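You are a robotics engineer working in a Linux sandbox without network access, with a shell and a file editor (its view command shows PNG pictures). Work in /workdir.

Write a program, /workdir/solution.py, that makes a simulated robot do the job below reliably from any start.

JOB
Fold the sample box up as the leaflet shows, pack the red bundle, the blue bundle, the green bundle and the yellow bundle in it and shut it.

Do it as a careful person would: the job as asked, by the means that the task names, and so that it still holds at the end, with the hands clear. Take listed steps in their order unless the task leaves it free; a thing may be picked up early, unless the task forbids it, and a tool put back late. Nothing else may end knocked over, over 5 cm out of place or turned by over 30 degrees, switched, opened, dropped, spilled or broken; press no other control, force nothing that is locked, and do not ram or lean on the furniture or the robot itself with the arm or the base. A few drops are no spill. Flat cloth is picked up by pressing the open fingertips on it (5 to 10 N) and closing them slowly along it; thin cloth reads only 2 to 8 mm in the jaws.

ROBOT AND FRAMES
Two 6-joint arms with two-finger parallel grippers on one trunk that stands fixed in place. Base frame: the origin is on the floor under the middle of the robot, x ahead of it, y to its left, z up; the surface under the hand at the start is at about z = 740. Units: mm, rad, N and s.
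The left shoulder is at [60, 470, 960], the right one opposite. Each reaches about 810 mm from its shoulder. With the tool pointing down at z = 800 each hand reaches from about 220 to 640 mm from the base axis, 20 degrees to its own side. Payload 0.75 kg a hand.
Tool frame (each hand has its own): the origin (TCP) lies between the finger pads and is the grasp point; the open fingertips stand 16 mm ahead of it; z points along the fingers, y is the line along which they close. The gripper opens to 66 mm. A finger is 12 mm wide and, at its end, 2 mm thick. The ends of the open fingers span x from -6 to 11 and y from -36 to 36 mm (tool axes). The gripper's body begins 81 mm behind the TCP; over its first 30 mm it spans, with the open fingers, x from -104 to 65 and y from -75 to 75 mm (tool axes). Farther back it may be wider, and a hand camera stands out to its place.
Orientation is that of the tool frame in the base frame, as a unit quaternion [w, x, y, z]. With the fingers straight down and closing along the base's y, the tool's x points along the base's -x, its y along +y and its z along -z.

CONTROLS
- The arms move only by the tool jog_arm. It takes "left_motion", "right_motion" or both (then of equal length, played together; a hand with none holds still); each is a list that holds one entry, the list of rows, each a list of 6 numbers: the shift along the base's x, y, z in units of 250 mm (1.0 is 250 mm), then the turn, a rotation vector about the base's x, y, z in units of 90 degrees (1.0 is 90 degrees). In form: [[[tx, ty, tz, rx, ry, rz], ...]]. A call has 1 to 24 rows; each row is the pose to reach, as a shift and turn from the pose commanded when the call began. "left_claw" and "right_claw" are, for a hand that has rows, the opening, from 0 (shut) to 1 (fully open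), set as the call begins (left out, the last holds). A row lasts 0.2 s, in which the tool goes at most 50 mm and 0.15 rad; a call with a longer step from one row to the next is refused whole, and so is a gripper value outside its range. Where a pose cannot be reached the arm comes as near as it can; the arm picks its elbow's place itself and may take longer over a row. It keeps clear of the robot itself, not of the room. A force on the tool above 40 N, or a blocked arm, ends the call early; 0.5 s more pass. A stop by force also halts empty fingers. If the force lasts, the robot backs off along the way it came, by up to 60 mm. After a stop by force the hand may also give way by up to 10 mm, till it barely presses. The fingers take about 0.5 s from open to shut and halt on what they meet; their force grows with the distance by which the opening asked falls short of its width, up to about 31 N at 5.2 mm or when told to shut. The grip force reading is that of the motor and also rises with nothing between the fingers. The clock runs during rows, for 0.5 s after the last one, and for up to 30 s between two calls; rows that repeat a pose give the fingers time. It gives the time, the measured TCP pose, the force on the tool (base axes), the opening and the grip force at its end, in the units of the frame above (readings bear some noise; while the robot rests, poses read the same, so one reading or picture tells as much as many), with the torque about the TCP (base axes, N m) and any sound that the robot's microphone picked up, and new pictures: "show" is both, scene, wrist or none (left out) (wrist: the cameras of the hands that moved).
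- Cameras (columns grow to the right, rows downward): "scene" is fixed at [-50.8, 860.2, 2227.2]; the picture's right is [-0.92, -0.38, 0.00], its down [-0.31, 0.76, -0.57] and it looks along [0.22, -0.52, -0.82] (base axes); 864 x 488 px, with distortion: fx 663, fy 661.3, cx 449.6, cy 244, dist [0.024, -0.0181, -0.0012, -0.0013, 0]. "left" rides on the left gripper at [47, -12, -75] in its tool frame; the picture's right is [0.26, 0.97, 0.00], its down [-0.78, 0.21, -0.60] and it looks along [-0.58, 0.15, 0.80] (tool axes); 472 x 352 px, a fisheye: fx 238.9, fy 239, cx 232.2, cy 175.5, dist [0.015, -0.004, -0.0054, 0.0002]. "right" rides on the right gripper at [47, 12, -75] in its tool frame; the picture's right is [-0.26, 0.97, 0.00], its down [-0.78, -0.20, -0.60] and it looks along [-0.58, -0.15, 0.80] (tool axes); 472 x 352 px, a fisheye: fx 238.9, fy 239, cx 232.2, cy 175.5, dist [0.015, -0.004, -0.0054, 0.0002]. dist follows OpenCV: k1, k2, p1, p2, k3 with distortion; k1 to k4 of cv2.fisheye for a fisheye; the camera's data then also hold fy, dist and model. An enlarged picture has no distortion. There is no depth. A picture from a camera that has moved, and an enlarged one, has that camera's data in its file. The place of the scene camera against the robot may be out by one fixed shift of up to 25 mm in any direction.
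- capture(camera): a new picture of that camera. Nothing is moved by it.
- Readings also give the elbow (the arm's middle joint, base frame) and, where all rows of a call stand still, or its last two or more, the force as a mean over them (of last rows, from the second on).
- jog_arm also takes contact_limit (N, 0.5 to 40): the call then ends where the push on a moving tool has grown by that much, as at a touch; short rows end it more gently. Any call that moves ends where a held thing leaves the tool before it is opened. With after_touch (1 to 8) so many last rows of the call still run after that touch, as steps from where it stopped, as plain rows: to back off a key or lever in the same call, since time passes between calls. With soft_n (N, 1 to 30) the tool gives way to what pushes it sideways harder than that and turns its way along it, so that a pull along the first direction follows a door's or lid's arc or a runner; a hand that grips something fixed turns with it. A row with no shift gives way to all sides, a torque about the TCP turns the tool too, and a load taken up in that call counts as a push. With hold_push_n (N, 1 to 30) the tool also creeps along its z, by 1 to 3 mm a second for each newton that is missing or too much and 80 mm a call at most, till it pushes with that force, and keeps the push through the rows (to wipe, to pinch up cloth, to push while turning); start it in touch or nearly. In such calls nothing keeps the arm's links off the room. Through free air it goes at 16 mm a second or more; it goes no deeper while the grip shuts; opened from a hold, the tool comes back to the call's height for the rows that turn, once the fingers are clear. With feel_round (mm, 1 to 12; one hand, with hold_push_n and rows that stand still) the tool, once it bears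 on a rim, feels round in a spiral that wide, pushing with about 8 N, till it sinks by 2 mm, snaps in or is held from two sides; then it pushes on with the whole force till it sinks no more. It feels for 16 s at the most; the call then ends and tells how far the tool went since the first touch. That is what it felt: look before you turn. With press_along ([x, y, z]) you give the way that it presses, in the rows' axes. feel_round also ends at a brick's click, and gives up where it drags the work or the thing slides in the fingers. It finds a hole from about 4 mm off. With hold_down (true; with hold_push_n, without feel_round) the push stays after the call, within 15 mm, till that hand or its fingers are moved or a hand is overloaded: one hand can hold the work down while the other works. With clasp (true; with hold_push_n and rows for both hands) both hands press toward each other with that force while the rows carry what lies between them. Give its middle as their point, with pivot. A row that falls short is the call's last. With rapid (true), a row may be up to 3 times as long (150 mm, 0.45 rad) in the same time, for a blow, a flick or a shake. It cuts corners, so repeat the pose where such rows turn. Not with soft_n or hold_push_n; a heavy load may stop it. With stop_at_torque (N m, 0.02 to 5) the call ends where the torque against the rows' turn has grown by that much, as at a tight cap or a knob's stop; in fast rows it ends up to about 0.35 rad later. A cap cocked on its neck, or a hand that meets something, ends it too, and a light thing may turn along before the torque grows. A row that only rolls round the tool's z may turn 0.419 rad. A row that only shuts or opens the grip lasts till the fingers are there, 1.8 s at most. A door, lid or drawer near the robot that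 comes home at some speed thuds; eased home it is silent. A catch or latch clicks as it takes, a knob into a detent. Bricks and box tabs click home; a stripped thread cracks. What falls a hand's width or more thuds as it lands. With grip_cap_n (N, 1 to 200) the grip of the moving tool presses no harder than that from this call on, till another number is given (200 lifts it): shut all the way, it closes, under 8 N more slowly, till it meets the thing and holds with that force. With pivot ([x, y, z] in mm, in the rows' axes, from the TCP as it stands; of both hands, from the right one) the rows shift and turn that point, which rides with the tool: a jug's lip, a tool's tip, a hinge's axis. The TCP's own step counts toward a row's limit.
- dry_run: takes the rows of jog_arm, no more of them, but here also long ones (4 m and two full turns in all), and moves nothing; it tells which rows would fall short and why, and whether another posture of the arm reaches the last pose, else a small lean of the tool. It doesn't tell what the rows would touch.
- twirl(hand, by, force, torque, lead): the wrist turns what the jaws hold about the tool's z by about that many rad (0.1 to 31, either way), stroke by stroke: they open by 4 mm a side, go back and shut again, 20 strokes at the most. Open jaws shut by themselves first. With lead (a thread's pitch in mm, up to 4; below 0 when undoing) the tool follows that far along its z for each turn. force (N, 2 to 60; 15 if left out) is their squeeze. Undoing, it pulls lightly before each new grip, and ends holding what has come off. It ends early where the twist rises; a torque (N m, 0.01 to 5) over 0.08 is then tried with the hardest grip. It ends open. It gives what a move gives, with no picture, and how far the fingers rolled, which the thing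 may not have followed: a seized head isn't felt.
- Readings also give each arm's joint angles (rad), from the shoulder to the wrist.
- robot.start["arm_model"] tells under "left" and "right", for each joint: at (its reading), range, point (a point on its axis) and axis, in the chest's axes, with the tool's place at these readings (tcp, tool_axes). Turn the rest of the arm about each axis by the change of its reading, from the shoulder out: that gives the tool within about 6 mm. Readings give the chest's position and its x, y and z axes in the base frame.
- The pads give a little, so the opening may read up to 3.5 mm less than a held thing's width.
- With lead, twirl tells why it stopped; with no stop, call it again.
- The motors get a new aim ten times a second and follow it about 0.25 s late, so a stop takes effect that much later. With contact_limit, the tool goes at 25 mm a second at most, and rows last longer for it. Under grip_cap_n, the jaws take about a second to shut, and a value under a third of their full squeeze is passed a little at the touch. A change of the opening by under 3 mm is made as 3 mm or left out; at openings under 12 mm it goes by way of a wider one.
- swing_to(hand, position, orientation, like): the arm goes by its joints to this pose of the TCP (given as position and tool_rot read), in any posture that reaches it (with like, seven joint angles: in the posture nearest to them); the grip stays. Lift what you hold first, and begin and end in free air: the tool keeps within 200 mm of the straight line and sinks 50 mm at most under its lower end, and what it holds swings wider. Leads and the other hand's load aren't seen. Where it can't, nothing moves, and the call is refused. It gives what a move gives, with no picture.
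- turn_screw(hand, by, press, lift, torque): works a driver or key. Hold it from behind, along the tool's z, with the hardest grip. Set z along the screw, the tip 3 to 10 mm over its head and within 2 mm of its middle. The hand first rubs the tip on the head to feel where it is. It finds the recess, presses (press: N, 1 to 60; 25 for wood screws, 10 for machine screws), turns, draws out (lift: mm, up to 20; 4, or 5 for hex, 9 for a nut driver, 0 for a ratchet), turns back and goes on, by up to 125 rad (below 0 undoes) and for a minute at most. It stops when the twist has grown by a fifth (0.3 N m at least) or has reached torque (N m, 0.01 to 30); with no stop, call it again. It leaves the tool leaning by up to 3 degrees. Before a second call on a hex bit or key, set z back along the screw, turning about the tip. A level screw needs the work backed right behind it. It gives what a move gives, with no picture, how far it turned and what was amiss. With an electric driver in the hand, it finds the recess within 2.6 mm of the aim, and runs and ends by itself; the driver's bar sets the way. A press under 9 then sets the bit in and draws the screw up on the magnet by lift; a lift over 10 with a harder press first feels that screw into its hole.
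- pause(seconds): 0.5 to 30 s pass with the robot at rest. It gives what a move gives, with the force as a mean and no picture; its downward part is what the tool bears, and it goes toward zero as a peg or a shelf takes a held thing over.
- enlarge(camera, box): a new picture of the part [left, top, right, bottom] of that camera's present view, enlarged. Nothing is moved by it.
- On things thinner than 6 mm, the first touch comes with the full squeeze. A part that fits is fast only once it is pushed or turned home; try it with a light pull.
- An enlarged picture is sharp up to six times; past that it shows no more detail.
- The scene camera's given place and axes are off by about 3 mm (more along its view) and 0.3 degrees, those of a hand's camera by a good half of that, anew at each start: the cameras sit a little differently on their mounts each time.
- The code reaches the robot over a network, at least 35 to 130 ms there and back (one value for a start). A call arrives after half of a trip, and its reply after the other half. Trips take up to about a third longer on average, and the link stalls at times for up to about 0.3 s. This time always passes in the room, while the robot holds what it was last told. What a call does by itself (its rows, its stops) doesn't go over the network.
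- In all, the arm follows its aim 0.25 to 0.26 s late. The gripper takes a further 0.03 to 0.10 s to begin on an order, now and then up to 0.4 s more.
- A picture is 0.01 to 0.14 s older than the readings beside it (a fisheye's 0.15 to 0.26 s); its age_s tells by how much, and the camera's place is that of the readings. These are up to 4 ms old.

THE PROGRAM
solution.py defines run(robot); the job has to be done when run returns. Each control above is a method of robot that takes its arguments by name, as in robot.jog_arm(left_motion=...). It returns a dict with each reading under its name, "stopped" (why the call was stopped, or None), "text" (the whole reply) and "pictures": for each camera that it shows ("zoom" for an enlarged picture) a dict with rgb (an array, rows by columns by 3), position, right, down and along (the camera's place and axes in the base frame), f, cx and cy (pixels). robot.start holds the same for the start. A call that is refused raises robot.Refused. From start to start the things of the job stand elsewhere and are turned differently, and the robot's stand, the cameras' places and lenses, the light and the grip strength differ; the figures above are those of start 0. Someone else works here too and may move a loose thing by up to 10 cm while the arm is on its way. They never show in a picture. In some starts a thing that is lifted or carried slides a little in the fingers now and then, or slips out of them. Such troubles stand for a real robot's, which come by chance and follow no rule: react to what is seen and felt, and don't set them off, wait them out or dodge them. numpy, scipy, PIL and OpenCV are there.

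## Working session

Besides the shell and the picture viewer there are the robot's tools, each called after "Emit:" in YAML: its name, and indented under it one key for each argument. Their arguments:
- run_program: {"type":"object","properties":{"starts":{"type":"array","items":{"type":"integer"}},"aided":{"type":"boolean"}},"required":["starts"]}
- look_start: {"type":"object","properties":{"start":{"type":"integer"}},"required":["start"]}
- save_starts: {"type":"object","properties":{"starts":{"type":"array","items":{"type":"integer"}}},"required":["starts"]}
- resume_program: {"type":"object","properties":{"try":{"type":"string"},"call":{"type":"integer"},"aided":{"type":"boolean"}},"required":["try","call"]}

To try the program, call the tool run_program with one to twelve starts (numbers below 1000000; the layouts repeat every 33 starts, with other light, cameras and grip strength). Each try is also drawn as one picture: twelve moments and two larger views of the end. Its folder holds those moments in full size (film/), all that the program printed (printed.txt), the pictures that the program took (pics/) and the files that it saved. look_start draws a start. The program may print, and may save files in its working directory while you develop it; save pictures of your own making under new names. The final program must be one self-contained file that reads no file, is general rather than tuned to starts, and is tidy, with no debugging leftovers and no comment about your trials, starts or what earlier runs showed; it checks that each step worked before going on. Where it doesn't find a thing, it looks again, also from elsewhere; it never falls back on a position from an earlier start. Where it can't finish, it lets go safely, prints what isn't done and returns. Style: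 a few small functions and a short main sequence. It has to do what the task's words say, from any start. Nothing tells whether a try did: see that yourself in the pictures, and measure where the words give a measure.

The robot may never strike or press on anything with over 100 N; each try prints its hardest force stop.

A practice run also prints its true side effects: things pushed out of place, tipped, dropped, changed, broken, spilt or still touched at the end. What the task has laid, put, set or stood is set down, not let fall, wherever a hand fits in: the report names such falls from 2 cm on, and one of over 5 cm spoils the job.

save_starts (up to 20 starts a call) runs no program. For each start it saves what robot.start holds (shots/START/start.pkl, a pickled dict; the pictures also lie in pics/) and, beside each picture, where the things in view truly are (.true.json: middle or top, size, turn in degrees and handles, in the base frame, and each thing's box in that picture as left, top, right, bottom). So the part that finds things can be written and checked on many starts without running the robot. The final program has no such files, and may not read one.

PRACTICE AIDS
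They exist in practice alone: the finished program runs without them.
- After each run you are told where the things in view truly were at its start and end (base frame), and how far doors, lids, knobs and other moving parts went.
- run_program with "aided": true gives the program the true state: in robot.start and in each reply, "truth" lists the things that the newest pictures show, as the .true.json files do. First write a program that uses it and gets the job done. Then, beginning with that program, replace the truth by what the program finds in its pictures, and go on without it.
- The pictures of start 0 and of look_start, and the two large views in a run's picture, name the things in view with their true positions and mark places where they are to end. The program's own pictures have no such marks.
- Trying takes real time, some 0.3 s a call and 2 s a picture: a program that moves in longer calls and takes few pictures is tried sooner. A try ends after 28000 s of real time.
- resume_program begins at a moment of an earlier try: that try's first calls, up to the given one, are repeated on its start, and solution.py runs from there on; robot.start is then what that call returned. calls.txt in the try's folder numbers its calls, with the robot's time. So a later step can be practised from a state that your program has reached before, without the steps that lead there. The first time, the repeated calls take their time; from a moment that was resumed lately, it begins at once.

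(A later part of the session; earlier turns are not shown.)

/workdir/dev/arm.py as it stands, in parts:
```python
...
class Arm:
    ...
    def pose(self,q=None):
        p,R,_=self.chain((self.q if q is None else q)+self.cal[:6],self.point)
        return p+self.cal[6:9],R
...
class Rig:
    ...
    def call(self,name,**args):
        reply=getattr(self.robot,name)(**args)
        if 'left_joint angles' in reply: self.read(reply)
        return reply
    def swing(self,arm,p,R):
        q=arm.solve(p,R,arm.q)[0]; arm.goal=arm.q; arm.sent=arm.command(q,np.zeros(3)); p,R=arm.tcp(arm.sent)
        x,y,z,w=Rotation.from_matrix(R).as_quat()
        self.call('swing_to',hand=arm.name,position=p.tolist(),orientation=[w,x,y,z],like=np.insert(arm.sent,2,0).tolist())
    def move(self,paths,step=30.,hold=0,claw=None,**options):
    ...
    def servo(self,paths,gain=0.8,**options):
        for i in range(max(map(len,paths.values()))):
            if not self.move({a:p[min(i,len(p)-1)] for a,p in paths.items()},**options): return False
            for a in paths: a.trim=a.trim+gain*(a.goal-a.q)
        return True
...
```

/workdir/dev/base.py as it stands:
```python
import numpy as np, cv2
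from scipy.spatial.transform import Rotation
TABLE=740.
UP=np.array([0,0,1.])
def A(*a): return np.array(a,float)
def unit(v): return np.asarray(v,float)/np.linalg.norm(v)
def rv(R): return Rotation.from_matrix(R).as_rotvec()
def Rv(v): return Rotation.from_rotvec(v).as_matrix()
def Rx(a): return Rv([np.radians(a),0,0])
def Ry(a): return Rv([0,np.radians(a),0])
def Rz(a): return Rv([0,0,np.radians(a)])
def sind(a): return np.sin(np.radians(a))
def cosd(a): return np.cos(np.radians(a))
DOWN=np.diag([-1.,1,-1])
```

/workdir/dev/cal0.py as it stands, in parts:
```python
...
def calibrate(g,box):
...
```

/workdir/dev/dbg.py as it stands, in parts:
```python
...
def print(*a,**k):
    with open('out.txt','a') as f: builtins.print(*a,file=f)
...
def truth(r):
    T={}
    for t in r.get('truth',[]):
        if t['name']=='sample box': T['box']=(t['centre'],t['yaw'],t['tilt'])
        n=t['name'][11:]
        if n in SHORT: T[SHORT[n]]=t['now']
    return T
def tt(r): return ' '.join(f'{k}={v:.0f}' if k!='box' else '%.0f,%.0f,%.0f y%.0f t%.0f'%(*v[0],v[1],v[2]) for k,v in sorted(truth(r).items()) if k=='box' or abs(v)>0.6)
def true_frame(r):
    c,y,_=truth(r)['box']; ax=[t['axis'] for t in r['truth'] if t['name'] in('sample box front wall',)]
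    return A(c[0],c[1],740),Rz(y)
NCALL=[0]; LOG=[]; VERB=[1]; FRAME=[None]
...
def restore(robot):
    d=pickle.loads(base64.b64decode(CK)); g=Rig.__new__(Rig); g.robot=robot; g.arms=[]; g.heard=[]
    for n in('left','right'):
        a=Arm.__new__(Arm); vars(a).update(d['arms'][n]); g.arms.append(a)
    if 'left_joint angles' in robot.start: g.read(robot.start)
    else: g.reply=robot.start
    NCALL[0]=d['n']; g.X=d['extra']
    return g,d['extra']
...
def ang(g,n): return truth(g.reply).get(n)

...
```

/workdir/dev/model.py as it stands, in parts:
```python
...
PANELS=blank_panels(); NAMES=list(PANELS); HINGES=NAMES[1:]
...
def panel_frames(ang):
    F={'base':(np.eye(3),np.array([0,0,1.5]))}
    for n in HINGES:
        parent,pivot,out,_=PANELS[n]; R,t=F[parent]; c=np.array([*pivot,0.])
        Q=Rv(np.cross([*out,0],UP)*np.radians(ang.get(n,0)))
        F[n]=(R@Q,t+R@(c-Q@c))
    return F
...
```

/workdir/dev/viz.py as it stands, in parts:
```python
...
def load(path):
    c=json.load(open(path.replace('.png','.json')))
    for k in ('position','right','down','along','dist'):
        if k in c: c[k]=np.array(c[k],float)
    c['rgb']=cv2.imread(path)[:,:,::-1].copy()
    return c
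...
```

```bash
cd /workdir/dev; cat arm.py dbg.py cal0.py; cat mk.sh mkr.sh pr.sh
```

```text
JOINTS=[0,1,3,4,5,6]
TIP=16.
STIFF=A(60,200,175,60,60,15)
FRICTION=A(4,11.5,9,3,2.7,5)/1000
SAG=A(0,36,31,70,70,0)/1e6
class Arm:
    def __init__(self,name,start):
        m=start['arm_model'][name]; chest=A(0,0,start['chest position'][2])
        self.name=name; self.q0=A(*m['at'])[JOINTS]; self.limits=A(*m['range'])[JOINTS]
        self.points=A(*m['point'])[JOINTS]+chest; self.axes=[unit(m['axis'][j]) for j in JOINTS]
        self.R0=Rotation.from_matrix(A(*m['tool_axes']).T).as_matrix(); self.p0=A(*m['tcp'])+chest+self.R0[:,2]*TIP
        self.cal=np.zeros(12); self.slip=np.zeros(6); self.force=np.zeros(3); self.trim=np.zeros(6)
        self.q=self.goal=self.sent=self.q0.copy()
    point=np.zeros(3)
    def chain(self,q,point=np.zeros(3)):
        R,t,points,axes=np.eye(3),np.zeros(3),[],[]
        for a,p,d in zip(self.axes,self.points,q-self.q0):
            points.append(R@p+t); axes.append(R@a)
            K=A([0,-a[2],a[1]],[a[2],0,-a[0]],[-a[1],a[0],0]); Q=np.eye(3)+np.sin(d)*K+(1-np.cos(d))*K@K
            t=t+R@(p-Q@p); R=R@Q
        p=R@(self.p0+self.R0@point)+t; axes=np.array(axes)
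        return p,R@self.R0,np.vstack([np.cross(axes,p-np.array(points)).T,axes.T])
    def pose(self,q=None):
        p,R,_=self.chain((self.q if q is None else q)+self.cal[:6],self.point)
        return p+self.cal[6:9],R
    def solve(self,p,R,q):
        W=A(1,1,1,100,100,100); q=q+self.cal[:6]
        for _ in range(60):
            pp,RR,J=self.chain(q,self.point); e=np.r_[p-self.cal[6:9]-pp,rv(R@RR.T)]*W
            if np.linalg.norm(e)<0.05: break
            J=J*W[:,None]; d=np.linalg.solve(J.T@J+np.eye(6)*10,J.T@e)
            q=np.clip(q+d*min(1,0.3/np.abs(d).max()),self.limits[:,0]+self.cal[:6]+A(.1,.1,.25,.1,.1,.05),self.limits[:,1]+self.cal[:6]-.05)
        return q-self.cal[:6],np.linalg.norm(e)
    def command(self,q,force):
        self.slip=np.clip(self.slip+(q-self.goal)/0.002,-1,1); self.goal=q; self.force=force
        p,R,J=self.chain(q); lever=J[2]+np.cross(J[3:].T,-130*R[:,2])[:,2]
        return q+SAG*lever+FRICTION*self.slip+self.chain(q,self.point)[2][:3].T@force/1000/STIFF+self.trim
    def effort(self):
        J=self.chain(self.q)[2][:3]; W=1/(FRICTION*STIFF)
        return self.force+np.linalg.lstsq((J*W).T/1000,(self.trim+self.goal-self.q)*STIFF*W,rcond=None)[0]
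    def tcp(self,q):
        p,R,_=self.chain(q); return p-R[:,2]*TIP,R
    def camera(self,pic,q):
        p,R,_=self.chain(q,self.point); pt,Rt=self.pose(q); E=Rt@R.T; c,C=cam_pose(pic)
        return pt+E@(c-p)+Rt@self.cal[9:],E@C
class Rig:
    def __init__(self,robot):
        self.robot=robot; self.arms=[Arm(n,robot.start) for n in('left','right')]; self.read(robot.start); self.heard=[]
    def read(self,reply):
        self.reply=reply
        for a in self.arms: a.q=A(*reply[a.name+'_joint angles'])[JOINTS]
    def call(self,name,**args):
        reply=getattr(self.robot,name)(**args)
        if 'left_joint angles' in reply: self.read(reply)
        return reply
    def swing(self,arm,p,R):
        q=arm.solve(p,R,arm.q)[0]; arm.goal=arm.q; arm.sent=arm.command(q,np.zeros(3)); p,R=arm.tcp(arm.sent)
        x,y,z,w=Rotation.from_matrix(R).as_quat()
        self.call('swing_to',hand=arm.name,position=p.tolist(),orientation=[w,x,y,z],like=np.insert(arm.sent,2,0).tolist())
    def move(self,paths,step=30.,hold=0,claw=None,**options):
        paths={a:(p if isinstance(p,list) else [p]) for a,p in paths.items()}
        joints={a:[] for a in paths}
        for i in range(max(map(len,paths.values()))):
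            legs={a:(*a.pose(a.goal),a.force,*(*path[min(i,len(path)-1)],np.zeros(3))[:3]) for a,path in paths.items()}
            n=int(max(max(np.linalg.norm(p1-p0)/step,np.linalg.norm(rv(R1@R0.T))/0.09,np.linalg.norm(f1-f0)/5) for p0,R0,f0,p1,R1,f1 in legs.values()))+1
            for a,(p0,R0,f0,p1,R1,f1) in legs.items():
                for u in np.arange(1,n+1)/n:
                    q,miss=a.solve(p0+(p1-p0)*u,Rv(rv(R1@R0.T)*u)@R0,a.goal)
                    if miss>2 and u==1: print('   MISS',a.name,round(miss,1),p1)
                    joints[a].append(a.command(q,f0+(f1-f0)*u))
        return self.play({a:q+q[-1:]*hold for a,q in joints.items()},claw or {},**options)
    def servo(self,paths,gain=0.8,**options):
        for i in range(max(map(len,paths.values()))):
            if not self.move({a:p[min(i,len(p)-1)] for a,p in paths.items()},**options): return False
            for a in paths: a.trim=a.trim+gain*(a.goal-a.q)
        return True
    def play(self,joints,claw,**options):
        last={a:a.sent for a in joints}; fine={a:[] for a in joints}
        for row in zip(*joints.values()):
            ends=[(a.tcp(last[a]),a.tcp(q)) for a,q in zip(joints,row)]
            n=int(max(max(np.linalg.norm(p1-p0)/47,np.linalg.norm(rv(R1@R0.T))/0.14) for (p0,R0),(p1,R1) in ends))+1
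            for a,q in zip(joints,row): fine[a]+=list(np.linspace(last[a],q,n+1)[1:]); last[a]=q
        joints=fine
        for first in range(0,len(next(iter(joints.values()))),24):
            args=dict(options)
            for a,qs in joints.items():
                p0,R0=a.tcp(a.sent); qs=qs[first:first+24]; a.sent=qs[-1]
                args[a.name+'_motion']=[[[*((p-p0)/250).tolist(),*(rv(R@R0.T)/(np.pi/2)).tolist()] for p,R in map(a.tcp,qs)]]
                if a in claw: args[a.name+'_claw']=float(np.clip(claw[a]/66,0,1))
            reply=self.call('jog_arm',**args)
            short=[v for k,v in reply.items() if 'out of reach' in k]
            if reply['stopped'] or short:
                print('   STOP',reply['stopped'],short)
                for a in joints: a.goal=a.q; a.force=np.zeros(3); a.slip=a.slip*0; a.trim=a.trim*0; a.sent=a.command(a.q,a.force)
                return False
        return True
    def snap(self,arm):
        pic=self.call('capture',camera=arm.name)['pictures'][arm.name]
        return pic,arm.q.copy()
import builtins, pickle, base64, time
np.set_printoptions(precision=1, suppress=True, linewidth=200)
def print(*a,**k):
    with open('out.txt','a') as f: builtins.print(*a,file=f)
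SHORT={'right side':'RS','left side':'LS','right front ear':'RF','left front ear':'LF','right back ear':'RB','left back ear':'LB','front wall':'FW','wall top':'WT','inner wall':'IW','back wall':'BW','lid':'LD','right lid wing':'RW','left lid wing':'LW','lid flap':'FL'}
def truth(r):
    T={}
    for t in r.get('truth',[]):
        if t['name']=='sample box': T['box']=(t['centre'],t['yaw'],t['tilt'])
        n=t['name'][11:]
        if n in SHORT: T[SHORT[n]]=t['now']
    return T
def tt(r): return ' '.join(f'{k}={v:.0f}' if k!='box' else '%.0f,%.0f,%.0f y%.0f t%.0f'%(*v[0],v[1],v[2]) for k,v in sorted(truth(r).items()) if k=='box' or abs(v)>0.6)
def true_frame(r):
    c,y,_=truth(r)['box']; ax=[t['axis'] for t in r['truth'] if t['name'] in('sample box front wall',)]
    return A(c[0],c[1],740),Rz(y)
NCALL=[0]; LOG=[]; VERB=[1]; FRAME=[None]
_call=Rig.call
def _c(self,name,**k):
    r=_call(self,name,**k); NCALL[0]+=1
    LOG.append((name,{a:b for a,b in r.items() if a not in('pictures','text')},NCALL[0],pickle.dumps(dict(arms=state(self),n=NCALL[0],extra=getattr(self,'X',{})))))
    snd=[l for l in r.get('text','').split('\n') if 'sound' in l or 'heard' in l or 'click' in l or 'thud' in l]
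    if snd: print('   SOUND',snd)
    if VERB[0] and name=='jog_arm':
        s=''
        for a in self.arms:
            if a.name+'_motion' in k:
                p=a.pose()[0]; e=p-a.pose(a.goal)[0]; F=A(*r[a.name+'_contact_force'])
                if FRAME[0] is not None: o,B=FRAME[0]; p=(p-o)@B; e=e@B; F=F@B
                s+='%s %.1f,%.1f,%.1f e %.1f,%.1f,%.1f F %.0f,%.0f,%.0f w%.0f  '%(a.name[0],*p,*e,*F,r[a.name+'_gripper_width'])
                if a.trim.any(): s+='T %.1f,%.1f,%.1f  '%tuple(a.effort()@(FRAME[0][1] if FRAME[0] else np.eye(3)))
        print(NCALL[0],s,'|',tt(r))
    return r
Rig.call=_c
def state(g): return {a.name:{k:getattr(a,k) for k in vars(a)} for a in g.arms}
def checkpoint(g,tag,**extra):
    pickle.dump(dict(arms=state(g),n=NCALL[0],extra=extra),open(f'ck_{tag}.pkl','wb')); print('CHECKPOINT',tag,'call',NCALL[0])
def restore(robot):
    d=pickle.loads(base64.b64decode(CK)); g=Rig.__new__(Rig); g.robot=robot; g.arms=[]; g.heard=[]
    for n in('left','right'):
        a=Arm.__new__(Arm); vars(a).update(d['arms'][n]); g.arms.append(a)
    if 'left_joint angles' in robot.start: g.read(robot.start)
    else: g.reply=robot.start
    NCALL[0]=d['n']; g.X=d['extra']
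    return g,d['extra']
def save(): pickle.dump(LOG,open('log.pkl','wb'))
def ang(g,n): return truth(g.reply).get(n)

T0=time.time()
def guarded(f):
    def run(robot):
        try: f(robot)
        finally: save(); print('wall',round(time.time()-T0),'calls',NCALL[0])
    return run
def solve_cal(g,views,box):
    sig=A(*[.012,.012,.015,.025,.025,.06],3,3,3,1.5,1.5,1.5)
    def res(x):
        out=[]; o,B=A(x[24],x[25],TABLE),Rv(UP*x[26])
        for i,a in enumerate(g.arms): a.cal=x[12*i:12*i+12]; out.append(a.cal/sig)
        for a,pic,q,p,R,W in views:
            c,C=a.camera(pic,q); out.append(W@np.r_[(c-o)@B-p,rv(B.T@C@R.T)])
        return np.concatenate(out)
    x=np.r_[g.arms[0].cal,g.arms[1].cal,box]
    for it in range(2):
        r=res(x); J=np.array([(res(x+e*1e-4)-r)/1e-4 for e in np.eye(27)]).T
        x=x-np.linalg.lstsq(J,r,rcond=None)[0]
    r=res(x); return x[24:],np.sqrt((r[24:].reshape(-1,6)**2).mean(1))
def calibrate(g,box):
    views=[]
    L,R=g.arms
    for i,(x,y,z,yaw,tx,ty) in enumerate([(400,130,920,90,0,0),(330,130,840,60,10,-15),(480,130,830,100,20,10),(420,150,820,80,-15,0),(330,140,830,20,0,10),(460,170,850,130,10,-10),(380,120,800,90,25,0)]):
        g.move({a:(A(x,s*y-40,z),Rx(-s*tx)@Ry(ty)@Rz(-s*yaw)@DOWN) for a,s in((L,1),(R,-1))},hold=1)
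        for a in g.arms:
            pic,q=g.snap(a); o,B=A(*box[:2],TABLE),Rv(UP*box[2]); c,C=a.camera(pic,q)
            r=fit_flat(pic,(c-o)@B,B.T@C)
            if r is None or r[2]<60: print('bad view'); continue
            W=np.linalg.cholesky(np.linalg.inv(r[4]+np.diag(A(.4,.4,.4,.002,.002,.002)**2))).T
            views.append((a,pic,q,r[0],r[1],W))
        box,rms=solve_cal(g,views,box)
    print('cal',box[:2],np.degrees(box[2]),rms,[np.r_[a.cal[:6]*1000,a.cal[6:]] for a in g.arms])
    return box
#!/bin/bash
cd /workdir/dev; cat "$@" > ../solution.py; python3 -m py_compile ../solution.py
#!/bin/bash
# usage: mkr.sh (checkpointfile | run:call) files...
cd /workdir/dev; ck=$1; shift; cat "$@" > ../solution.py
python3 - "$ck" >> ../solution.py <<'P'
import base64,sys,pickle,glob
c=sys.argv[1]
if ':' in c:
    r,n=c.split(':'); b=[l[3] for l in pickle.load(open(glob.glob('../runs/%s*'%r)[0]+'/log.pkl','rb')) if l[2]==int(n)][0]
else: b=open(c,'rb').read()
print('CK=%r'%base64.b64encode(b))
P
python3 -m py_compile ../solution.py
#!/bin/bash
d=$(ls -d /workdir/runs/* | tail -${1:-1} | head -1); echo $d; cut -c1-${2:-260} $d/out.txt
```

```bash
cd /workdir/dev; cat e10.py; echo ------; cat e8.py; echo -----; cat off.py; echo ----; cat o1.py; echo; echo ----; cat e5.py; cat ../start0/pics/000_scene.true.json 2>/dev/null | head -c 300; python3 - <<'P'
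import json
d=json.load(open('/workdir/shots/0/pics/000_scene.true.json'))
for t in (d if isinstance(d,list) else d['things']): print(json.dumps(t)[:420])
P
```

```text
FRONT=np.array([[0,-1,0],[-1,0,0],[0,0,-1.]]).T
@guarded
def run(robot):
    g,X=restore(robot); L,R=g.arms; box=X['box']
    o,B=A(*box[:2],TABLE),Rv(UP*box[2]); FRAME[0]=(o,B)
    def at(p,Rb,f=(0,0,0)): return (o+B@A(*p),B@Rb,B@A(*f))
    y=-55
    L.point=A(2.5,33,0)
    g.move({L:at((86,y,120),Ry(3)@FRONT)},claw={L:66}); g.call('capture',camera='left')
    for cap,D,seq in((20,16,((-2,-6,-10),(-15,))),(20,16,((-5,-10,-20),(-30,),(-40,),(-47,)))):
        print('TRIAL',cap,D); L.point=A(2.5,33,0)
        o,B=true_frame(g.reply); o=o+A(3.9,0.4,0); FRAME[0]=(o,B)
        g.move({L:[at((84,y,20),Ry(3.5)@FRONT),at((84,y,8),Ry(3.5)@FRONT),at((84,y,3),Ry(3.5)@FRONT),at((84,y,3),Ry(3.5)@FRONT,(0,0,-D+4))]},step=10)
        g.move({L:[at((84,y,3),Ry(3.5)@FRONT,(0,0,-D+4))]},claw={L:0},grip_cap_n=9,hold=8)
        L.point=A(2.5,26,0); p=(L.pose()[0]-o)@B; p[2]=3
        g.move({L:[at(p,Ry(2)@FRONT,(0,0,-D))]})
        g.move({L:[at(p,Ry(1)@FRONT,(0,0,-D))]},claw={L:0},grip_cap_n=cap,hold=1)
        for ts in seq:
            g.move({L:[at(p,Ry(t)@FRONT,(0,0,-D)) for t in ts]})
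            print('    ',ts,g.reply['left_gripper_width'],g.reply['left_grasp_force'],ang(g,'RS'))
            if g.reply['left_gripper_width']<30: break
        g.call('pause',seconds=3)
        g.move({L:[at(p,Ry(ts[-1]/2)@FRONT,(0,0,-10))]})
        g.move({L:[at(p+A(0,0,4),Ry(ts[-1]/2)@FRONT)]},claw={L:66},hold=2)
        g.move({L:[at(p+A(-5,0,10),Ry(0)@FRONT),at(p+A(-5,0,60),Ry(0)@FRONT)]})
    print('FORK'); L.point=A(2.5,0,0)
    o,B=true_frame(g.reply); o=o+A(3.9,0.4,0); FRAME[0]=(o,B)
    def arc(al,r): return A(96.5+r*cosd(al),y,1.5+r*sind(al))
    g.move({L:[at((120,y,40),FRONT),at((120,y,10),FRONT)]})
    g.move({L:[at((115,y,10),FRONT)]},claw={L:40},grip_cap_n=200,hold=2)
    g.move({L:[at((108,y,14),FRONT)]},claw={L:20},hold=2)
    g.move({L:[at(arc(80,22),FRONT)]},claw={L:0},hold=3)
    for al in(90,100,110,120,130,135,140):
        g.move({L:at(arc(al,22),Ry(80-al)@FRONT,(0,0,-3))})
    g.call('pause',seconds=3)
    g.move({L:at(arc(85,22),FRONT)})
    g.move({L:at(arc(85,22),FRONT)},claw={L:40},hold=2)
    g.move({L:at(arc(85,100),FRONT)})
------
FRONT=np.array([[0,-1,0],[-1,0,0],[0,0,-1.]]).T
BACK=np.array([[0,1,0],[1,0,0],[0,0,-1.]]).T
@guarded
def run(robot):
    g,X=restore(robot); L,R=g.arms; box=X['box']
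    o,B=true_frame(g.reply); o=o+A(3.9,0.4,0); FRAME[0]=(o,B)
    def at(p,Rb,off=0,f=(0,0,0)): return (o+B@(A(*p)-Rb[:,1]*off),B@Rb,B@A(*f))
    def arc(th,r=60.2,d=0,x=114): return A(x,-88.1-r*cosd(th)-d*sind(th),1.5+r*sind(th)-d*cosd(th))
    LH=Rx(10)@Rz(90)@FRONT; off=33; N=5; z=-0.3
    g.move({L:[at((114,-156,30),LH,off),at((114,-152,8),LH,off)]},claw={L:66})
    g.move({L:[at((114,-151,z),LH,off),at((114,-148,z),LH,off,(0,N,0))]},step=5)
    g.move({L:[at(arc(th,60,1.5),LH,off,(0,N,0)) for th in np.arange(1,40,2)]})
    g.move({L:[at(arc(40,70),LH,off),at((114,-158,2),LH,off)]})
    g.move({L:[at((114,-146,2),LH,off)]+[at(arc(th,52,2),LH,off) for th in range(15,71,5)]})
    g.move({L:at(arc(20,52,2),LH,off)})
    for wait in(3,10,25):
        g.move({L:[at(arc(th,52,2),LH,off) for th in range(20,71,10)]})
        g.call('pause',seconds=wait)
        g.move({L:at(arc(20,52,2),LH,off)})
    g.call('pause',seconds=20); print(tt(g.reply))
    # grip the ear and lift the side
    LG=Rx(30)@Rz(90)@FRONT
    g.move({L:[at(arc(th,45,2,x=130),LH,off) for th in range(20,61,10)]})
    g.move({L:at(arc(60,35,0,x=130),LG)},claw={L:0},hold=4)
    def side(p,al): return Ry(-al)@(p-A(96.5,0,1.5))+A(96.5,0,1.5)
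    g.servo({L:[at(side(arc(60,35,0,x=130),al),Ry(-al/2)@LG) for al in range(0,41,4)]})
    L.trim=L.trim*0
    g.move({L:at(side(arc(60,35,0,x=130),15),Ry(-7)@LG)})
    g.move({L:at(side(arc(60,35,0,x=130),15),Ry(-7)@LG)},claw={L:50},hold=3)
    g.move({L:at((130,-140,100),LG)})
-----
import pickle,sys,glob
exec(open('base.py').read()+open('model.py').read()+open('arm.py').read())
np.set_printoptions(precision=2,suppress=True,linewidth=200)
S=pickle.load(open('../shots/0/start.pkl','rb'))
L,R=Arm('left',S),Arm('right',S)
----
exec(open('off.py').read())
print(L.limits.T); print(L.points,L.axes,L.q0)
FRONT=np.array([[0,-1,0],[-1,0,0],[0,0,-1.]]).T
o,B=A(410,60,740),Rz(180)
for name,arm,x,y,sg,lean in(('RS-L',L,96,-40,1,0),('RS-L',L,96,-40,1,20),('RS-R',R,96,40,1,0),('RS-R',R,96,40,1,-20),('RS-R',R,96,70,1,-30),('LS-L',L,-96,-40,-1,15),('RW-R',R,92,230,1,0),('RW-R',R,92,230,1,-20),('LW-R',R,-92,230,-1,0)):
  for flip in(0,180):
    q=arm.q0.copy(); out=''
    for t in(3,-15,-30,-40,-50):
        Rb=Ry(sg*t)@Rx(lean)@FRONT@Rz(flip); arm.point=A(2.5,25*np.sign(-sg*Rb[0,1]),0)
        if t==3: q[5]=(q[5]-1.57*np.sign((B@Rb)[1,0])*-1) 
        q,m=arm.solve(o+B@A(x,y,3),B@Rb,q); out+=' %d:[%.1f %.1f %.1f]%s'%(t,*q[3:],'' if m<2 else '!%d'%m)
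    print(name,lean,flip,out)

----
def run(robot):
    g=Rig(robot); L,R=g.arms
    o,B=true_frame(robot.start)
    g.swing(L,A(350,200,1000),DOWN); g.swing(R,A(350,-200,1000),DOWN)
    box=calibrate(g,A(o[0],o[1],rv(B)[2]))
    g.move({L:(A(400,150,900),Rz(-90)@DOWN),R:(A(400,-200,900),Rz(90)@DOWN)},claw={L:0,R:0})
    checkpoint(g,'cal',box=box)
    Rr=Rx(-15)@Rz(-90)@DOWN
    g.move({L:[(A(510,230,900),Rr),(A(510,230,760),Rr)]})
    for z in (746,743,741,740,739,738,736): g.move({L:(A(510,230,z),Rr)},step=5)
    p=A(510,230,740)
    for f in [(0,0,-10),(0,0,-20),(8,0,-20),(-8,0,-20),(0,8,-20),(0,-8,-20),(8,-8,-20),(-8,8,-20),(8,8,-20),(-8,-8,-20),(0,0,-28),(0,0,-10),(0,0,0)]:
        print(f); g.move({L:(p,Rr,A(*f))},hold=2)
    g.move({L:(A(510,230,800),Rr)})
    save()
{"name": "sample box", "centre": [393.0, -12.0, 741.0], "size": [193.0, 183.0, 3.0], "yaw": -179.0, "tilt": 0, "foot_top_z": [740.0, 743.0], "box": [379, 221, 460, 295]}
{"name": "bundle", "centre": [324.0, 312.0, 752.0], "size": [73.0, 45.0, 25.0], "yaw": -68.0, "tilt": 0, "foot_top_z": [740.0, 765.0], "box": [388, 354, 409, 384]}
{"name": "sample box inside", "top": [393.0, -14.0, 743.0], "size": [166.0, 146.0], "yaw": -179.0}
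{"name": "bundle", "centre": [404.0, 286.0, 752.0], "size": [73.0, 45.0, 25.0], "yaw": 99.0, "tilt": 0, "foot_top_z": [740.0, 765.0], "box": [360, 333, 387, 364]}
{"name": "bundle", "centre": [435.0, -564.0, 752.0], "size": [73.0, 45.0, 25.0], "yaw": 33.0, "tilt": 0, "foot_top_z": [740.0, 765.0]}
{"name": "bundle", "centre": [312.0, -465.0, 752.0], "size": [73.0, 45.0, 25.0], "yaw": -85.0, "tilt": 0, "foot_top_z": [740.0, 765.0], "box": [502, 136, 522, 158]}
{"name": "sample box right side", "centre": [271.0, -15.0, 741.0], "moves": "turns", "axis": [-0.02, 1.0, 0.0], "pivot": [296.0, -15.0, 741.0], "now": 0.0, "shut_open": [90.0, 0.0], "box": [454, 246, 489, 284]}
{"name": "sample box right front ear", "centre": [269.0, 102.0, 741.0], "handles": [[272.0, 125.0, 741.0]], "moves": "turns", "axis": [1.0, 0.02, 0.0], "pivot": [269.0, 73.0, 741.0], "now": -0.0, "shut_open": [90.0, 0.0], "box": [441, 301, 450, 318]}
{"name": "sample box right back ear", "centre": [274.0, -131.0, 741.0], "handles": [[279.0, -152.0, 741.0]], "moves": "turns", "axis": [-1.0, -0.02, 0.0], "pivot": [273.0, -104.0, 741.0], "now": 0.0, "shut_open": [90.0, 0.0], "box": [479, 227, 493, 247]}
{"name": "sample box right lid wing", "centre": [287.0, -246.0, 741.0], "handles": [[274.0, -257.0, 741.0]], "moves": "turns", "axis": [-0.02, 1.0, 0.0], "pivot": [306.0, -242.0, 741.0], "now": 0.0, "shut_open": [90.0, 0.0], "box": [479, 184, 508, 227]}
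{"name": "sample box back wall", "centre": [395.0, -129.0, 741.0], "moves": "turns", "axis": [-1.0, -0.02, 0.0], "pivot": [395.0, -104.0, 741.0], "now": -0.0, "shut_open": [90.0, 0.0], "box": [407, 208, 456, 237]}
{"name": "sample box front wall", "centre": [390.0, 104.0, 741.0], "moves": "turns", "axis": [1.0, 0.02, 0.0], "pivot": [390.0, 79.0, 741.0], "now": -0.0, "shut_open": [90.0, 0.0], "box": [371, 274, 447, 312]}
{"name": "sample box lid", "centre": [398.0, -240.0, 741.0], "moves": "turns", "axis": [-1.0, -0.02, 0.0], "pivot": [396.0, -153.0, 741.0], "now": 0.0, "shut_open": [90.0, 0.0], "box": [415, 172, 497, 223]}
{"name": "sample box wall top", "centre": [389.0, 132.0, 741.0], "moves": "turns", "axis": [1.0, 0.02, 0.0], "pivot": [389.0, 128.0, 741.0], "now": -0.0, "shut_open": [90.0, 0.0], "box": [372, 289, 441, 313]}
{"name": "sample box inner wall", "centre": [388.0, 159.0, 741.0], "handles": [[388.0, 175.0, 741.0]], "moves": "turns", "axis": [1.0, 0.02, 0.0], "pivot": [389.0, 135.0, 741.0], "now": 0.0, "shut_open": [90.0, 0.0], "box": [364, 291, 440, 329]}
{"name": "sample box lid flap", "centre": [401.0, -346.0, 741.0], "handles": [[401.0, -359.0, 741.0]], "moves": "turns", "axis": [-1.0, -0.02, 0.0], "pivot": [400.0, -326.0, 741.0], "now": 0.0, "shut_open": [90.0, 0.0], "box": [485, 167, 496, 181]}
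```

View /workdir/start0/pics/000_scene.png

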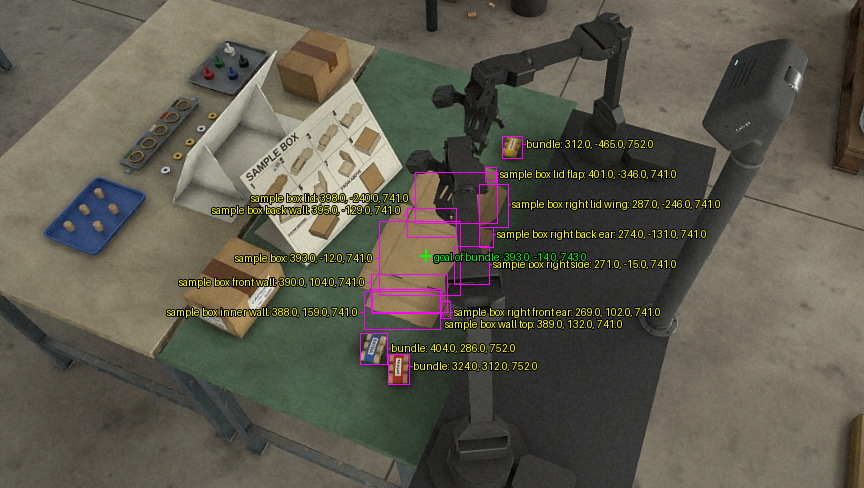

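```bash
cd /workdir; python3 - <<'P'
import json,glob
for s in range(33):
    T={}; Bs=[]
    for f in glob.glob(f'shots/{s}/pics/*.true.json'):
        d=json.load(open(f)); d=d if isinstance(d,list) else d['things']
        for t in d:
            if t['name']=='sample box': T=t
            if t['name']=='bundle' and t['centre'][:2] not in Bs: Bs.append(t['centre'][:2])
    print(s,T['centre'][:2],T['yaw']%360,[tuple(map(int,b)) for b in sorted(Bs,key=lambda b:-b[1])])
P
./dev/pr.sh 1 150 | head -60
```

```text
0 [393.0, -12.0] 181.0 [(324, 312), (404, 286), (312, -465), (435, -564)]
1 [432.0, 69.0] 175.0 [(462, 425), (547, 391), (535, -349), (467, -445)]
2 [477.0, 54.0] 181.0 [(660, 412), (290, 342), (669, -281), (394, -442)]
3 [429.0, 21.0] 152.0 [(373, 360), (671, 269), (526, -295), (454, -415)]
4 [410.0, 162.0] 156.0 [(295, 424), (595, 420), (642, -205), (361, -431)]
5 [472.0, 75.0] 154.0 [(608, 455), (386, 312), (650, -360), (445, -369)]
6 [446.0, 8.0] 165.0 [(306, 323), (496, 319), (617, -264), (323, -456)]
7 [426.0, 49.0] 194.0 [(494, 512), (327, 309), (376, -359), (573, -364)]
8 [354.0, 4.0] 180.0 [(542, 299), (383, 293), (337, -398), (403, -533)]
9 [435.0, -5.0] 181.0 [(459, 319), (577, 309), (333, -398), (497, -442)]
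10 [443.0, 116.0] 181.0 [(439, 422), (328, 359), (312, -268), (539, -316)]
11 [404.0, 6.0] 158.0 [(324, 365), (581, 294), (589, -443), (396, -512)]
12 [389.0, 82.0] 149.0 [(499, 467), (366, 373), (418, -364), (635, -416)]
13 [407.0, 94.0] 186.0 [(498, 373), (550, 304), (515, -348), (420, -371)]
14 [383.0, 61.0] 185.0 [(320, 413), (494, 353), (630, -380), (419, -389)]
15 [446.0, 88.0] 183.0 [(533, 361), (334, 353), (281, -292), (473, -511)]
16 [357.0, -1.0] 173.0 [(563, 359), (456, 282), (644, -287)]
17 [410.0, 38.0] 152.0 [(422, 459), (511, 314), (549, -257), (276, -407)]
18 [402.0, 22.0] 149.0 [(600, 423), (410, 334), (546, -251), (438, -405)]
19 [471.0, 48.0] 180.0 [(394, 378), (603, 317), (289, -259), (428, -421)]
20 [438.0, 91.0] 182.0 [(402, 433), (325, 331), (323, -301), (534, -432)]
21 [446.0, 106.0] 185.0 [(574, 430), (626, 315), (374, -328), (485, -338)]
22 [466.0, 52.0] 182.0 [(358, 374), (468, 373), (566, -363), (384, -366)]
23 [402.0, 55.0] 159.0 [(560, 290), (690, 148), (342, -419), (472, -479)]
24 [385.0, 66.0] 149.0 [(358, 404), (676, 306), (361, -326), (487, -446)]
25 [453.0, 109.0] 184.0 [(560, 478), (413, 412), (342, -287), (735, -294)]
26 [428.0, 68.0] 159.0 [(380, 432), (563, 348), (506, -268), (443, -382)]
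27 [340.0, 50.0] 148.0 [(283, 355), (450, 348), (500, -326), (324, -416)]
28 [409.0, -71.0] 31.0 [(427, 497), (633, 291), (392, -345), (620, -361)]
29 [388.0, 42.0] 175.0 [(365, 311), (532, 305), (293, -379), (426, -461)]
30 [330.0, 2.0] 179.0 [(405, 328), (267, 312), (515, -380), (306, -521)]
31 [351.0, 131.0] 189.0 [(371, 448), (548, 362), (423, -363), (313, -405)]
32 [444.0, 177.0] 194.0 [(641, 493), (387, 465), (450, -252), (482, -370)]
/workdir/runs/025_start0
25 l 86.5,-53.8,120.1 e 0.5,1.2,0.1 F 4,-11,0 w66   | 393,-12,741 y-179 t0
TRIAL 20 16
27 l 85.6,-57.2,3.5 e 1.6,-2.2,0.5 F 0,-0,23 w66   | 393,-12,741 y-179 t0
28 l 88.9,-57.2,2.6 e 4.9,-2.1,-0.4 F 1,2,24 w53   | 389,-12,742 y-178 t0
29 l 95.9,-56.8,2.5 e -0.0,0.4,-0.5 F -4,13,12 w53   | RS=1 389,-12,742 y-178 t0
30 l 97.2,-57.2,2.0 e 1.3,0.0,-1.0 F 4,-8,20 w47   | RS=2 391,-13,742 y-179 t0
31 l 96.8,-58.2,1.4 e 0.9,-1.0,-1.6 F 6,-8,25 w47   | RS=13 391,-13,742 y-179 t0
     (-2, -6, -10) 46.6 17.7 12.6
32 l 96.1,-57.6,1.6 e 0.2,-0.4,-1.4 F 5,-7,24 w47   | RS=17 391,-13,741 y-179 t0
     (-15,) 46.6 18.3 17.4
34 l 96.8,-57.5,2.1 e 0.9,-0.3,-0.9 F -6,10,7 w46   | RS=10 391,-13,742 y-179 t0
35 l 101.4,-59.3,3.7 e 5.5,-2.1,-3.3 F -1,3,-5 w66   | RS=5 393,-13,742 y-179 t0
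36 l 91.2,-58.1,60.2 e 0.3,-0.9,-2.8 F 0,-1,-6 w66   | RS=5 393,-13,742 y-179 t0
TRIAL 20 16
37 l 83.3,-56.9,2.9 e -0.7,-1.8,-0.1 F -3,3,23 w66   | RS=5 393,-13,742 y-179 t0
38 l 89.5,-56.1,2.5 e 5.5,-1.0,-0.5 F 3,-6,23 w51   | RS=5 390,-13,742 y-179 t0
39 l 96.2,-56.9,2.1 e -0.4,-0.7,-0.9 F -6,11,13 w51   | RS=6 389,-13,742 y-179 t0
40 l 96.8,-56.9,2.3 e 0.3,-0.8,-0.7 F 3,-6,21 w46   | RS=8 390,-13,742 y-179 t0
41 l 96.1,-57.5,1.0 e -0.4,-1.4,-2.0 F 5,-7,23 w46   | RS=28 390,-13,741 y-179 t0
     (-5, -10, -20) 46.2 18.2 28.2
42 l 96.8,-57.2,1.8 e 0.2,-1.1,-1.2 F 7,-9,23 w45   | RS=39 390,-13,741 y-179 t0
     (-30,) 45.3 18.5 38.9
43 l 96.5,-57.1,1.1 e 0.0,-1.0,-1.9 F 8,-11,24 w45   | RS=49 390,-13,741 y-179 t0
     (-40,) 45.3 18.6 48.8
44 l 96.5,-57.5,0.9 e -0.0,-1.4,-2.1 F 8,-12,25 w45   | RS=56 390,-13,741 y-179 t0
     (-47,) 44.9 16.7 55.8
46 l 99.3,-57.0,4.7 e 2.7,-0.9,1.7 F 3,-3,11 w38   | RS=34 391,-13,742 y-179 t0
47 l 101.1,-57.3,5.8 e 4.6,-1.2,-1.2 F -6,10,-4 w66   | RS=28 393,-14,741 y-179 t0
48 l 91.5,-56.6,60.6 e -0.0,-0.5,-2.4 F 0,-1,-5 w66   | RS=28 394,-14,742 y-179 t0
FORK
49 l 118.7,-56.9,8.9 e -1.3,-1.9,-1.1 F -2,1,3 w66   | RS=28 394,-14,742 y-179 t0
50 l 114.5,-57.1,8.4 e -0.5,-2.0,-1.6 F 6,-9,3 w40   | RS=28 397,-14,742 y-180 t0
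51 l 105.4,-55.1,14.2 e -2.6,-0.1,0.2 F -2,3,1 w21   | RS=31 414,-16,741 y180 t0
   STOP stopped in row 3 (left hand): the held thing left the tool; the commanded pose is now the measured one []
52 l 96.7,-52.3,31.4 e -3.6,2.7,8.3 F 1,-2,2 w8   | RS=58 415,-15,741 y-179 t0
53 l 90.3,-51.9,35.4 e -6.2,3.1,11.9 F 6,-10,18 w7   | RS=70 414,-15,741 y-179 t0
54 l 84.3,-53.1,36.2 e -8.3,1.9,13.0 F 5,-10,19 w7   | RS=81 414,-15,741 y-179 t0
55 l 73.3,-52.7,37.2 e -15.7,2.3,15.0 F -0,-5,16 w6   | RS=97 414,-15,742 y-179 t0
56 l 78.2,-52.9,28.2 e -7.3,2.1,7.7 F 7,-8,11 w2   | RS=129 389,-16,741 y-179 t0
   MISS left 72.9 [314.6  40.  758.4]
57 l 70.7,-44.8,76.7 e 1.0,-3.1,-10.9 F 11,-12,1 w2   | BW=-2 LD=-1 RS=122 392,-27,775 y180 t12
   MISS left 130.0 [316.   40.  757.1]
58 l 80.8,-55.4,75.9 e 1.8,-1.3,-7.0 F -4,6,2 w2   | BW=-2 LD=-1 RS=126 379,-17,776 y179 t13
   MISS left 158.1 [317.3  40.  755.6]
59 l 84.2,-62.1,88.2 e 2.7,-3.4,-8.0 F 14,-13,3 w2   | BW=-2 LD=-1 RS=127 371,-12,786 y178 t16
61 l 98.3,-49.7,36.6 e -0.1,5.3,13.2 F -3,5,9 w2   | RS=90 390,-20,742 y-179 t0
62 l 98.8,-49.2,37.1 e 0.3,5.8,13.7 F 0,0,-0 w40   | RS=73 390,-20,742 y-179 t0
63 l 105.9,-54.5,99.2 e 0.7,0.5,-1.9 F -0,-1,-5 w40   | RS=73 390,-20,742 y-179 t0
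wall 63 calls 63
```

```bash
cd /workdir/dev; cat > ops.py <<'P'
FRONT=np.array([[0,-1,0],[-1,0,0],[0,0,-1.]]).T
class Box:
    def __init__(self,xyyaw):
        self.place(xyyaw); self.ang={n:0. for n in HINGES}; self.most=dict(self.ang)
    def place(self,v): self.v=A(*v); self.o,self.B=A(v[0],v[1],TABLE),Rv(UP*v[2])
    def at(self,p,R,f=(0,0,0)): return self.o+self.B@A(*p),self.B@R,self.B@A(*f)
    def hinge(self,n,along):
        """pivot point, outward direction, inward normal and axis of a crease"""
        parent,pivot,out,_=PANELS[n]; R,t=panel_frames(self.ang)[parent]; u=A(*out,0)
        c=A(along,pivot[1],0) if out[1] else A(pivot[0],along,0)
        return R@c+t,R@u,R[:,2],R@np.cross(u,UP)
def hand(arm,lean=0,yaw=0):
    s=1 if arm.name=='left' else -1
    return Rx(s*lean)@Rz(yaw+90-90*s)@FRONT
def finger(arm,R,toward,width):
    """control the lower tip corner of the finger that lies in the given direction"""
    arm.point=A(2.5-4.5*np.clip(R[2,0]*10,-1,1),np.sign(R[:,1]@toward)*width/2,0)
def ratchet(g,box,jobs,roll,look):
    """jobs: arm -> (panel, along, R, inset)"""
    def poses(z,tilt,push=0,shift=0):
        out={}
        for a,(n,along,R,inset) in jobs.items():
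            c,u,_,h=box.hinge(n,along); p=c+u*(shift-inset); p[2]=z
            out[a]=box.at(p,Rv(h*np.radians(tilt))@R,(0,0,-push))
        return out
    def seq(*ps): return {a:[p[a] for p in ps] for a in jobs}
    def width(w):
        for a,(n,along,R,inset) in jobs.items(): finger(a,R,-box.hinge(n,along)[1],w)
    width(66)
    g.move(poses(70,-3.5),claw={a:66 for a in jobs}); look()
    g.move(seq(poses(20,-3.5),poses(8,-3.5),poses(3,-3.5),poses(3,-3.5,12)),step=15)
    g.move(poses(3,-3.5,12),claw={a:0 for a in jobs},grip_cap_n=9,hold=8)
    width(52)
    spot={a:a.pose()[0]*[1,1,0]+UP*(TABLE+3) for a in jobs}
    def rolled(tilt,push,z=0): return {a:(spot[a]+UP*z,*p[1:]) for a,p in poses(3,tilt,push).items()}
    g.move(rolled(-2,16)); g.move(rolled(-1,16),claw={a:0 for a in jobs},grip_cap_n=20,hold=1)
    g.move(seq(*[rolled(t,16) for t in(2,6,10,roll)]))
    g.call('pause',seconds=3)
    g.move(rolled(roll/2,10))
    g.move(rolled(roll/2,0,4),claw={a:66 for a in jobs},hold=2)
    g.move(seq(rolled(0,0,10),rolled(0,0,70)))
def edge_contact(box,n,along,r,al,depth=9):
    """where a fingertip's inner face stands that pushes a panel by its edge, and the push for unit torque"""
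    c,u,w,h=box.hinge(n,along)
    if al<84:
        e=c+(r*cosd(al)+1.5*sind(al))*u+(r*sind(al)-1.5*cosd(al))*w; d=min(depth,e[2]-4)
        return e-d*w-0.114*d*u,-u/(r*sind(al))
    r-=depth; nrm=-sind(al)*u+cosd(al)*w
    return c+r*(cosd(al)*u+sind(al)*w)-1.5*nrm,nrm/r
def squeeze(g,box,jobs,r,top,look,tau=500):
    """jobs: arm -> (panel, along, R)"""
    for a,(n,along,R) in jobs.items(): finger(a,R,box.hinge(n,along)[1],40)
    def poses(u,load,back=0,z=0):
        C={a:edge_contact(box,n,along,r,box.ang[n]+(top-box.ang[n])*u) for a,(n,along,R) in jobs.items()}; out={}
        for a,(n,along,R) in jobs.items():
            al=box.ang[n]+(top-box.ang[n])*u
            p,f=C[a]; f=f*tau*load*np.clip((al-box.ang[n])/(box.most[n]-box.ang[n]),0,1); d=sum(c[0] for c in C.values())-2*p
            f=f+A(0,f[0]*d[1]/d[0],-1.5*load)
            out[a]=box.at(p+box.hinge(n,along)[1]*back+UP*z,R,f)
        return out
    def seq(*ps): return {a:[p[a] for p in ps] for a in jobs}
    g.move(poses(0,0,8,70),claw={a:40 for a in jobs}); look()
    g.move(seq(poses(0,0,8),poses(0,0,1)),step=15)
    g.servo(seq(*[poses(u,1) for u in np.linspace(0,1,15)[1:]]))
    g.call('pause',seconds=3); print(tt(g.reply))
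    for a in jobs: a.trim=a.trim*0
    g.move(seq(*[poses(u,l) for u,l in((.9,.7),(.8,.5),(.7,.3),(.6,.1),(.5,0),(.4,0))],poses(.4,0,5,60)))
P
cat > aid.py <<'P'
def aided_look(g,box,arms=('left',)):
    def look():
        for n in arms: g.call('capture',camera=n)
        T=truth(g.reply)
        if 'box' in T:
            if 'gauge' not in g.X: g.X['gauge']=box.v[:2]-T['box'][0][:2]
            box.place([*(T['box'][0][:2]+g.X['gauge']),np.radians(T['box'][1])])
        for n in HINGES:
            if n in T: box.ang[n]=T[n]
        FRAME[0]=(box.o,box.B); g.X['box']=(box.v,box.ang,box.most)
    return look
def resumed(robot):
    g,X=restore(robot); box=Box(X['box'][0]); box.ang,box.most=X['box'][1:]; FRAME[0]=(box.o,box.B)
    return g,box,aided_look(g,box)
P
cat > e11.py <<'P'
@guarded
def run(robot):
    g=Rig(robot); g.X={}; L,R=g.arms; VERB[0]=0
    o,B=true_frame(robot.start)
    g.swing(L,A(350,200,1000),DOWN); g.swing(R,A(350,-200,1000),DOWN)
    box=Box(calibrate(g,A(o[0],o[1],rv(B)[2]))); look=aided_look(g,box)
    g.move({L:(A(400,150,900),Rz(-90)@DOWN),R:(A(400,-200,900),Rz(90)@DOWN)}); look(); print(g.X['gauge'],NCALL[0]); VERB[0]=1
    for roll in(15,35): ratchet(g,box,{L:('RS',-55,hand(L),12),R:('RW',245,hand(R),12)},roll,look)
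    for roll in(15,35): ratchet(g,box,{L:('LS',-60,hand(L,8),12),R:('LW',260,hand(R,5),12)},roll,look)
    for n in('RS','LS','RW','LW'): box.most[n]=44
    look()
    squeeze(g,box,{L:('LS',-35,hand(L,28)),R:('RS',35,hand(R,28))},49.3,160,look)
    look(); print(tt(g.reply))
P
./mk.sh base.py model.py fit0.py arm.py dbg.py cal0.py ops.py aid.py e11.py
```

```text
(no output)
```

Emit:
run_program:
  starts: [13]
  aided: true

```text
start 13: the program crashed; ended at 126 s after 70 calls; force stops 0; side effects: none; picture: runs/026_start13/film.png
truly, at the start (base frame, mm): sample box middle [407.0, 94.0, 741.0], turned -174.0 degrees; bundle middle [498.0, 373.0, 752.0], turned -1.0 degrees; sample box inside top [407.0, 92.0, 743.0], turned -174.0 degrees; bundle middle [550.0, 304.0, 752.0], turned 4.0 degrees; bundle middle [420.0, -371.0, 752.0], turned -102.0 degrees; bundle middle [515.0, -348.0, 752.0], turned 180.0 degrees; sample box right lid wing middle [320.0, -147.0, 741.0], turned to 0.0 degrees (shut 90.0, open 0.0); sample box right back ear middle [298.0, -34.0, 741.0], turned to 0.0 degrees (shut 90.0, open 0.0); sample box lid middle [430.0, -132.0, 741.0], turned to 0.0 degrees (shut 90.0, open 0.0); sample box back wall middle [419.0, -22.0, 741.0], turned to -0.0 degrees (shut 90.0, open 0.0); sample box lid flap middle [441.0, -238.0, 741.0], turned to 0.0 degrees (shut 90.0, open 0.0); sample box right side middle [286.0, 81.0, 741.0], turned to 0.0 degrees (shut 90.0, open 0.0); sample box left lid wing middle [541.0, -124.0, 741.0], turned to 0.0 degrees (shut 90.0, open 0.0); sample box right front ear middle [274.0, 198.0, 741.0], turned to -0.0 degrees (shut 90.0, open 0.0); sample box left back ear middle [539.0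, -8.0, 741.0], turned to 0.0 degrees (shut 90.0, open 0.0); sample box front wall middle [394.0, 210.0, 741.0], turned to -0.0 degrees (shut 90.0, open 0.0)
truly, at the end (base frame, mm): sample box middle [403.0, 86.0, 742.0], turned -174.0 degrees; bundle middle [498.0, 373.0, 752.0], turned -1.0 degrees; sample box inside top [404.0, 84.0, 743.0], turned -174.0 degrees; bundle middle [553.0, 304.0, 752.0], turned 8.0 degrees; bundle middle [420.0, -371.0, 752.0], turned -102.0 degrees; bundle middle [515.0, -348.0, 752.0], turned 180.0 degrees; sample box left lid wing middle [536.0, -133.0, 744.0], turned to 6.6 degrees (shut 90.0, open 0.0); sample box left front ear middle [513.0, 215.0, 742.0], turned to 1.2 degrees (shut 90.0, open 0.0); sample box left side middle [524.0, 98.0, 742.0], turned to 0.0 degrees (shut 90.0, open 0.0); sample box lid middle [425.0, -140.0, 741.0], turned to 0.0 degrees (shut 90.0, open 0.0); sample box left back ear middle [535.0, -18.0, 742.0], turned to 0.1 degrees (shut 90.0, open 0.0); sample box front wall middle [392.0, 202.0, 742.0], turned to 0.1 degrees (shut 90.0, open 0.0); sample box lid flap middle [436.0, -246.0, 742.0], turned to 0.2 degrees (shut 90.0, open 0.0); sample box wall top middle [390.0, 230.0, 742.0], turned to -0.0 degrees (shut 90.0, open 0.0); sample box inner wall middle [387.0, 257.0, 742.0], turned to -0.0 degrees (shut 90.0, open 0.0); sample box back wall middle [415.0, -30.0, 742.0], turned to -0.0 degrees (shut 90.0, open 0.0)
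truly, parts that move: sample box right lid wing turns from 90 (shut) to 0 (open) degrees: 0 at the start, 0 to 39.5 on the way, 14.4 at the end; sample box right back ear turns from 90 (shut) to 0 (open) degrees: 0 at the start, 0 to 0.2 on the way, 0.2 at the end; sample box lid turns from 90 (shut) to 0 (open) degrees: 0 at the start, 0 to 0.1 on the way, 0 at the end; sample box back wall turns from 90 (shut) to 0 (open) degrees: -0 at the start, -0.1 to -0 on the way, -0 at the end; sample box lid flap turns from 90 (shut) to 0 (open) degrees: 0 at the start, 0 to 0.2 on the way, 0.2 at the end; sample box right side turns from 90 (shut) to 0 (open) degrees: 0 at the start, 0 to 41.9 on the way, 15.4 at the end; sample box left lid wing turns from 90 (shut) to 0 (open) degrees: 0 at the start, 0 to 6.6 on the way, 6.6 at the end; sample box right front ear turns from 90 (shut) to 0 (open) degrees: -0 at the start, -0 to 0.3 on the way, 0.3 at the end
n multiply
  p,f=C[a]; f=f*tau*load*np.clip((al-box.ang[n])/(box.most[n]-box.ang[n]),0,1); d=sum(c[0] for c in C.values())-2*p
  r = _umath_linalg.det(a, signature=signature)
Traceback (most recent call last):
  File "solution.py", line 278, in run
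    try: f(robot)
         ~^^^^^^^
  File "solution.py", line 400, in run
    squeeze(g,box,{L:('LS',-35,hand(L,28)),R:('RS',35,hand(R,28))},49.3,160,look)
    ~~~~~~~^^^^^^^^^^^^^^^^^^^^^^^^^^^^^^^^^^^^^^^^^^^^^^^^^^^^^^^^^^^^^^^^^^^^^^
  File "solution.py", line 369, in squeeze
    g.move(poses(0,0,8,70),claw={a:40 for a in jobs}); look()
    ~~~~~~^^^^^^^^^^^^^^^^^^^^^^^^^^^^^^^^^^^^^^^^^^^
  File "solution.py", line 198, in move
    return self.play({a:q+q[-1:]*hold for a,q in joints.items()},claw or {},**options)
           ~~~~~~~~~^^^^^^^^^^^^^^^^^^^^^^^^^^^^^^^^^^^^^^^^^^^^^^^^^^^^^^^^^^^^^^^^^^
  File "solution.py", line 208, in play
    n=int(max(max(np.linalg.norm(p1-p0)/47,np.linalg.norm(rv(R1@R0.T))/0.14) for (p0,R0),(p1,R1) in ends))+1
          ~~~^^^^^^^^^^^^^^^^^^^^^^^^^^^^^^^^^^^^^^^^^^^^^^^^^^^^^^^^^^^^^^^^^^^^^^^^^^^^^^^^^^^^^^^^^^^^
  File "solution.py", line 208, in <genexpr>
    n=int(max(max(np.linalg.norm(p1-p0)/47,np.linalg.norm(rv(R1@R0.T))/0.14) for (p0,R0),(p1,R1) in ends))+1
                                                          ~~^^^^^^^^^
  File "solution.py", line 7, in rv
    def rv(R): return Rotation.from_matrix(R).as_rotvec()
                      ~~~~~~~~~~~~~~~~~~~~^^^
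  File "scipy/spatial/transform/_rotation.pyx", line 1159, in scipy.spatial.transform._rotation.Rotation.from_matrix
numpy.linalg.LinAlgError: SVD did not converge
```

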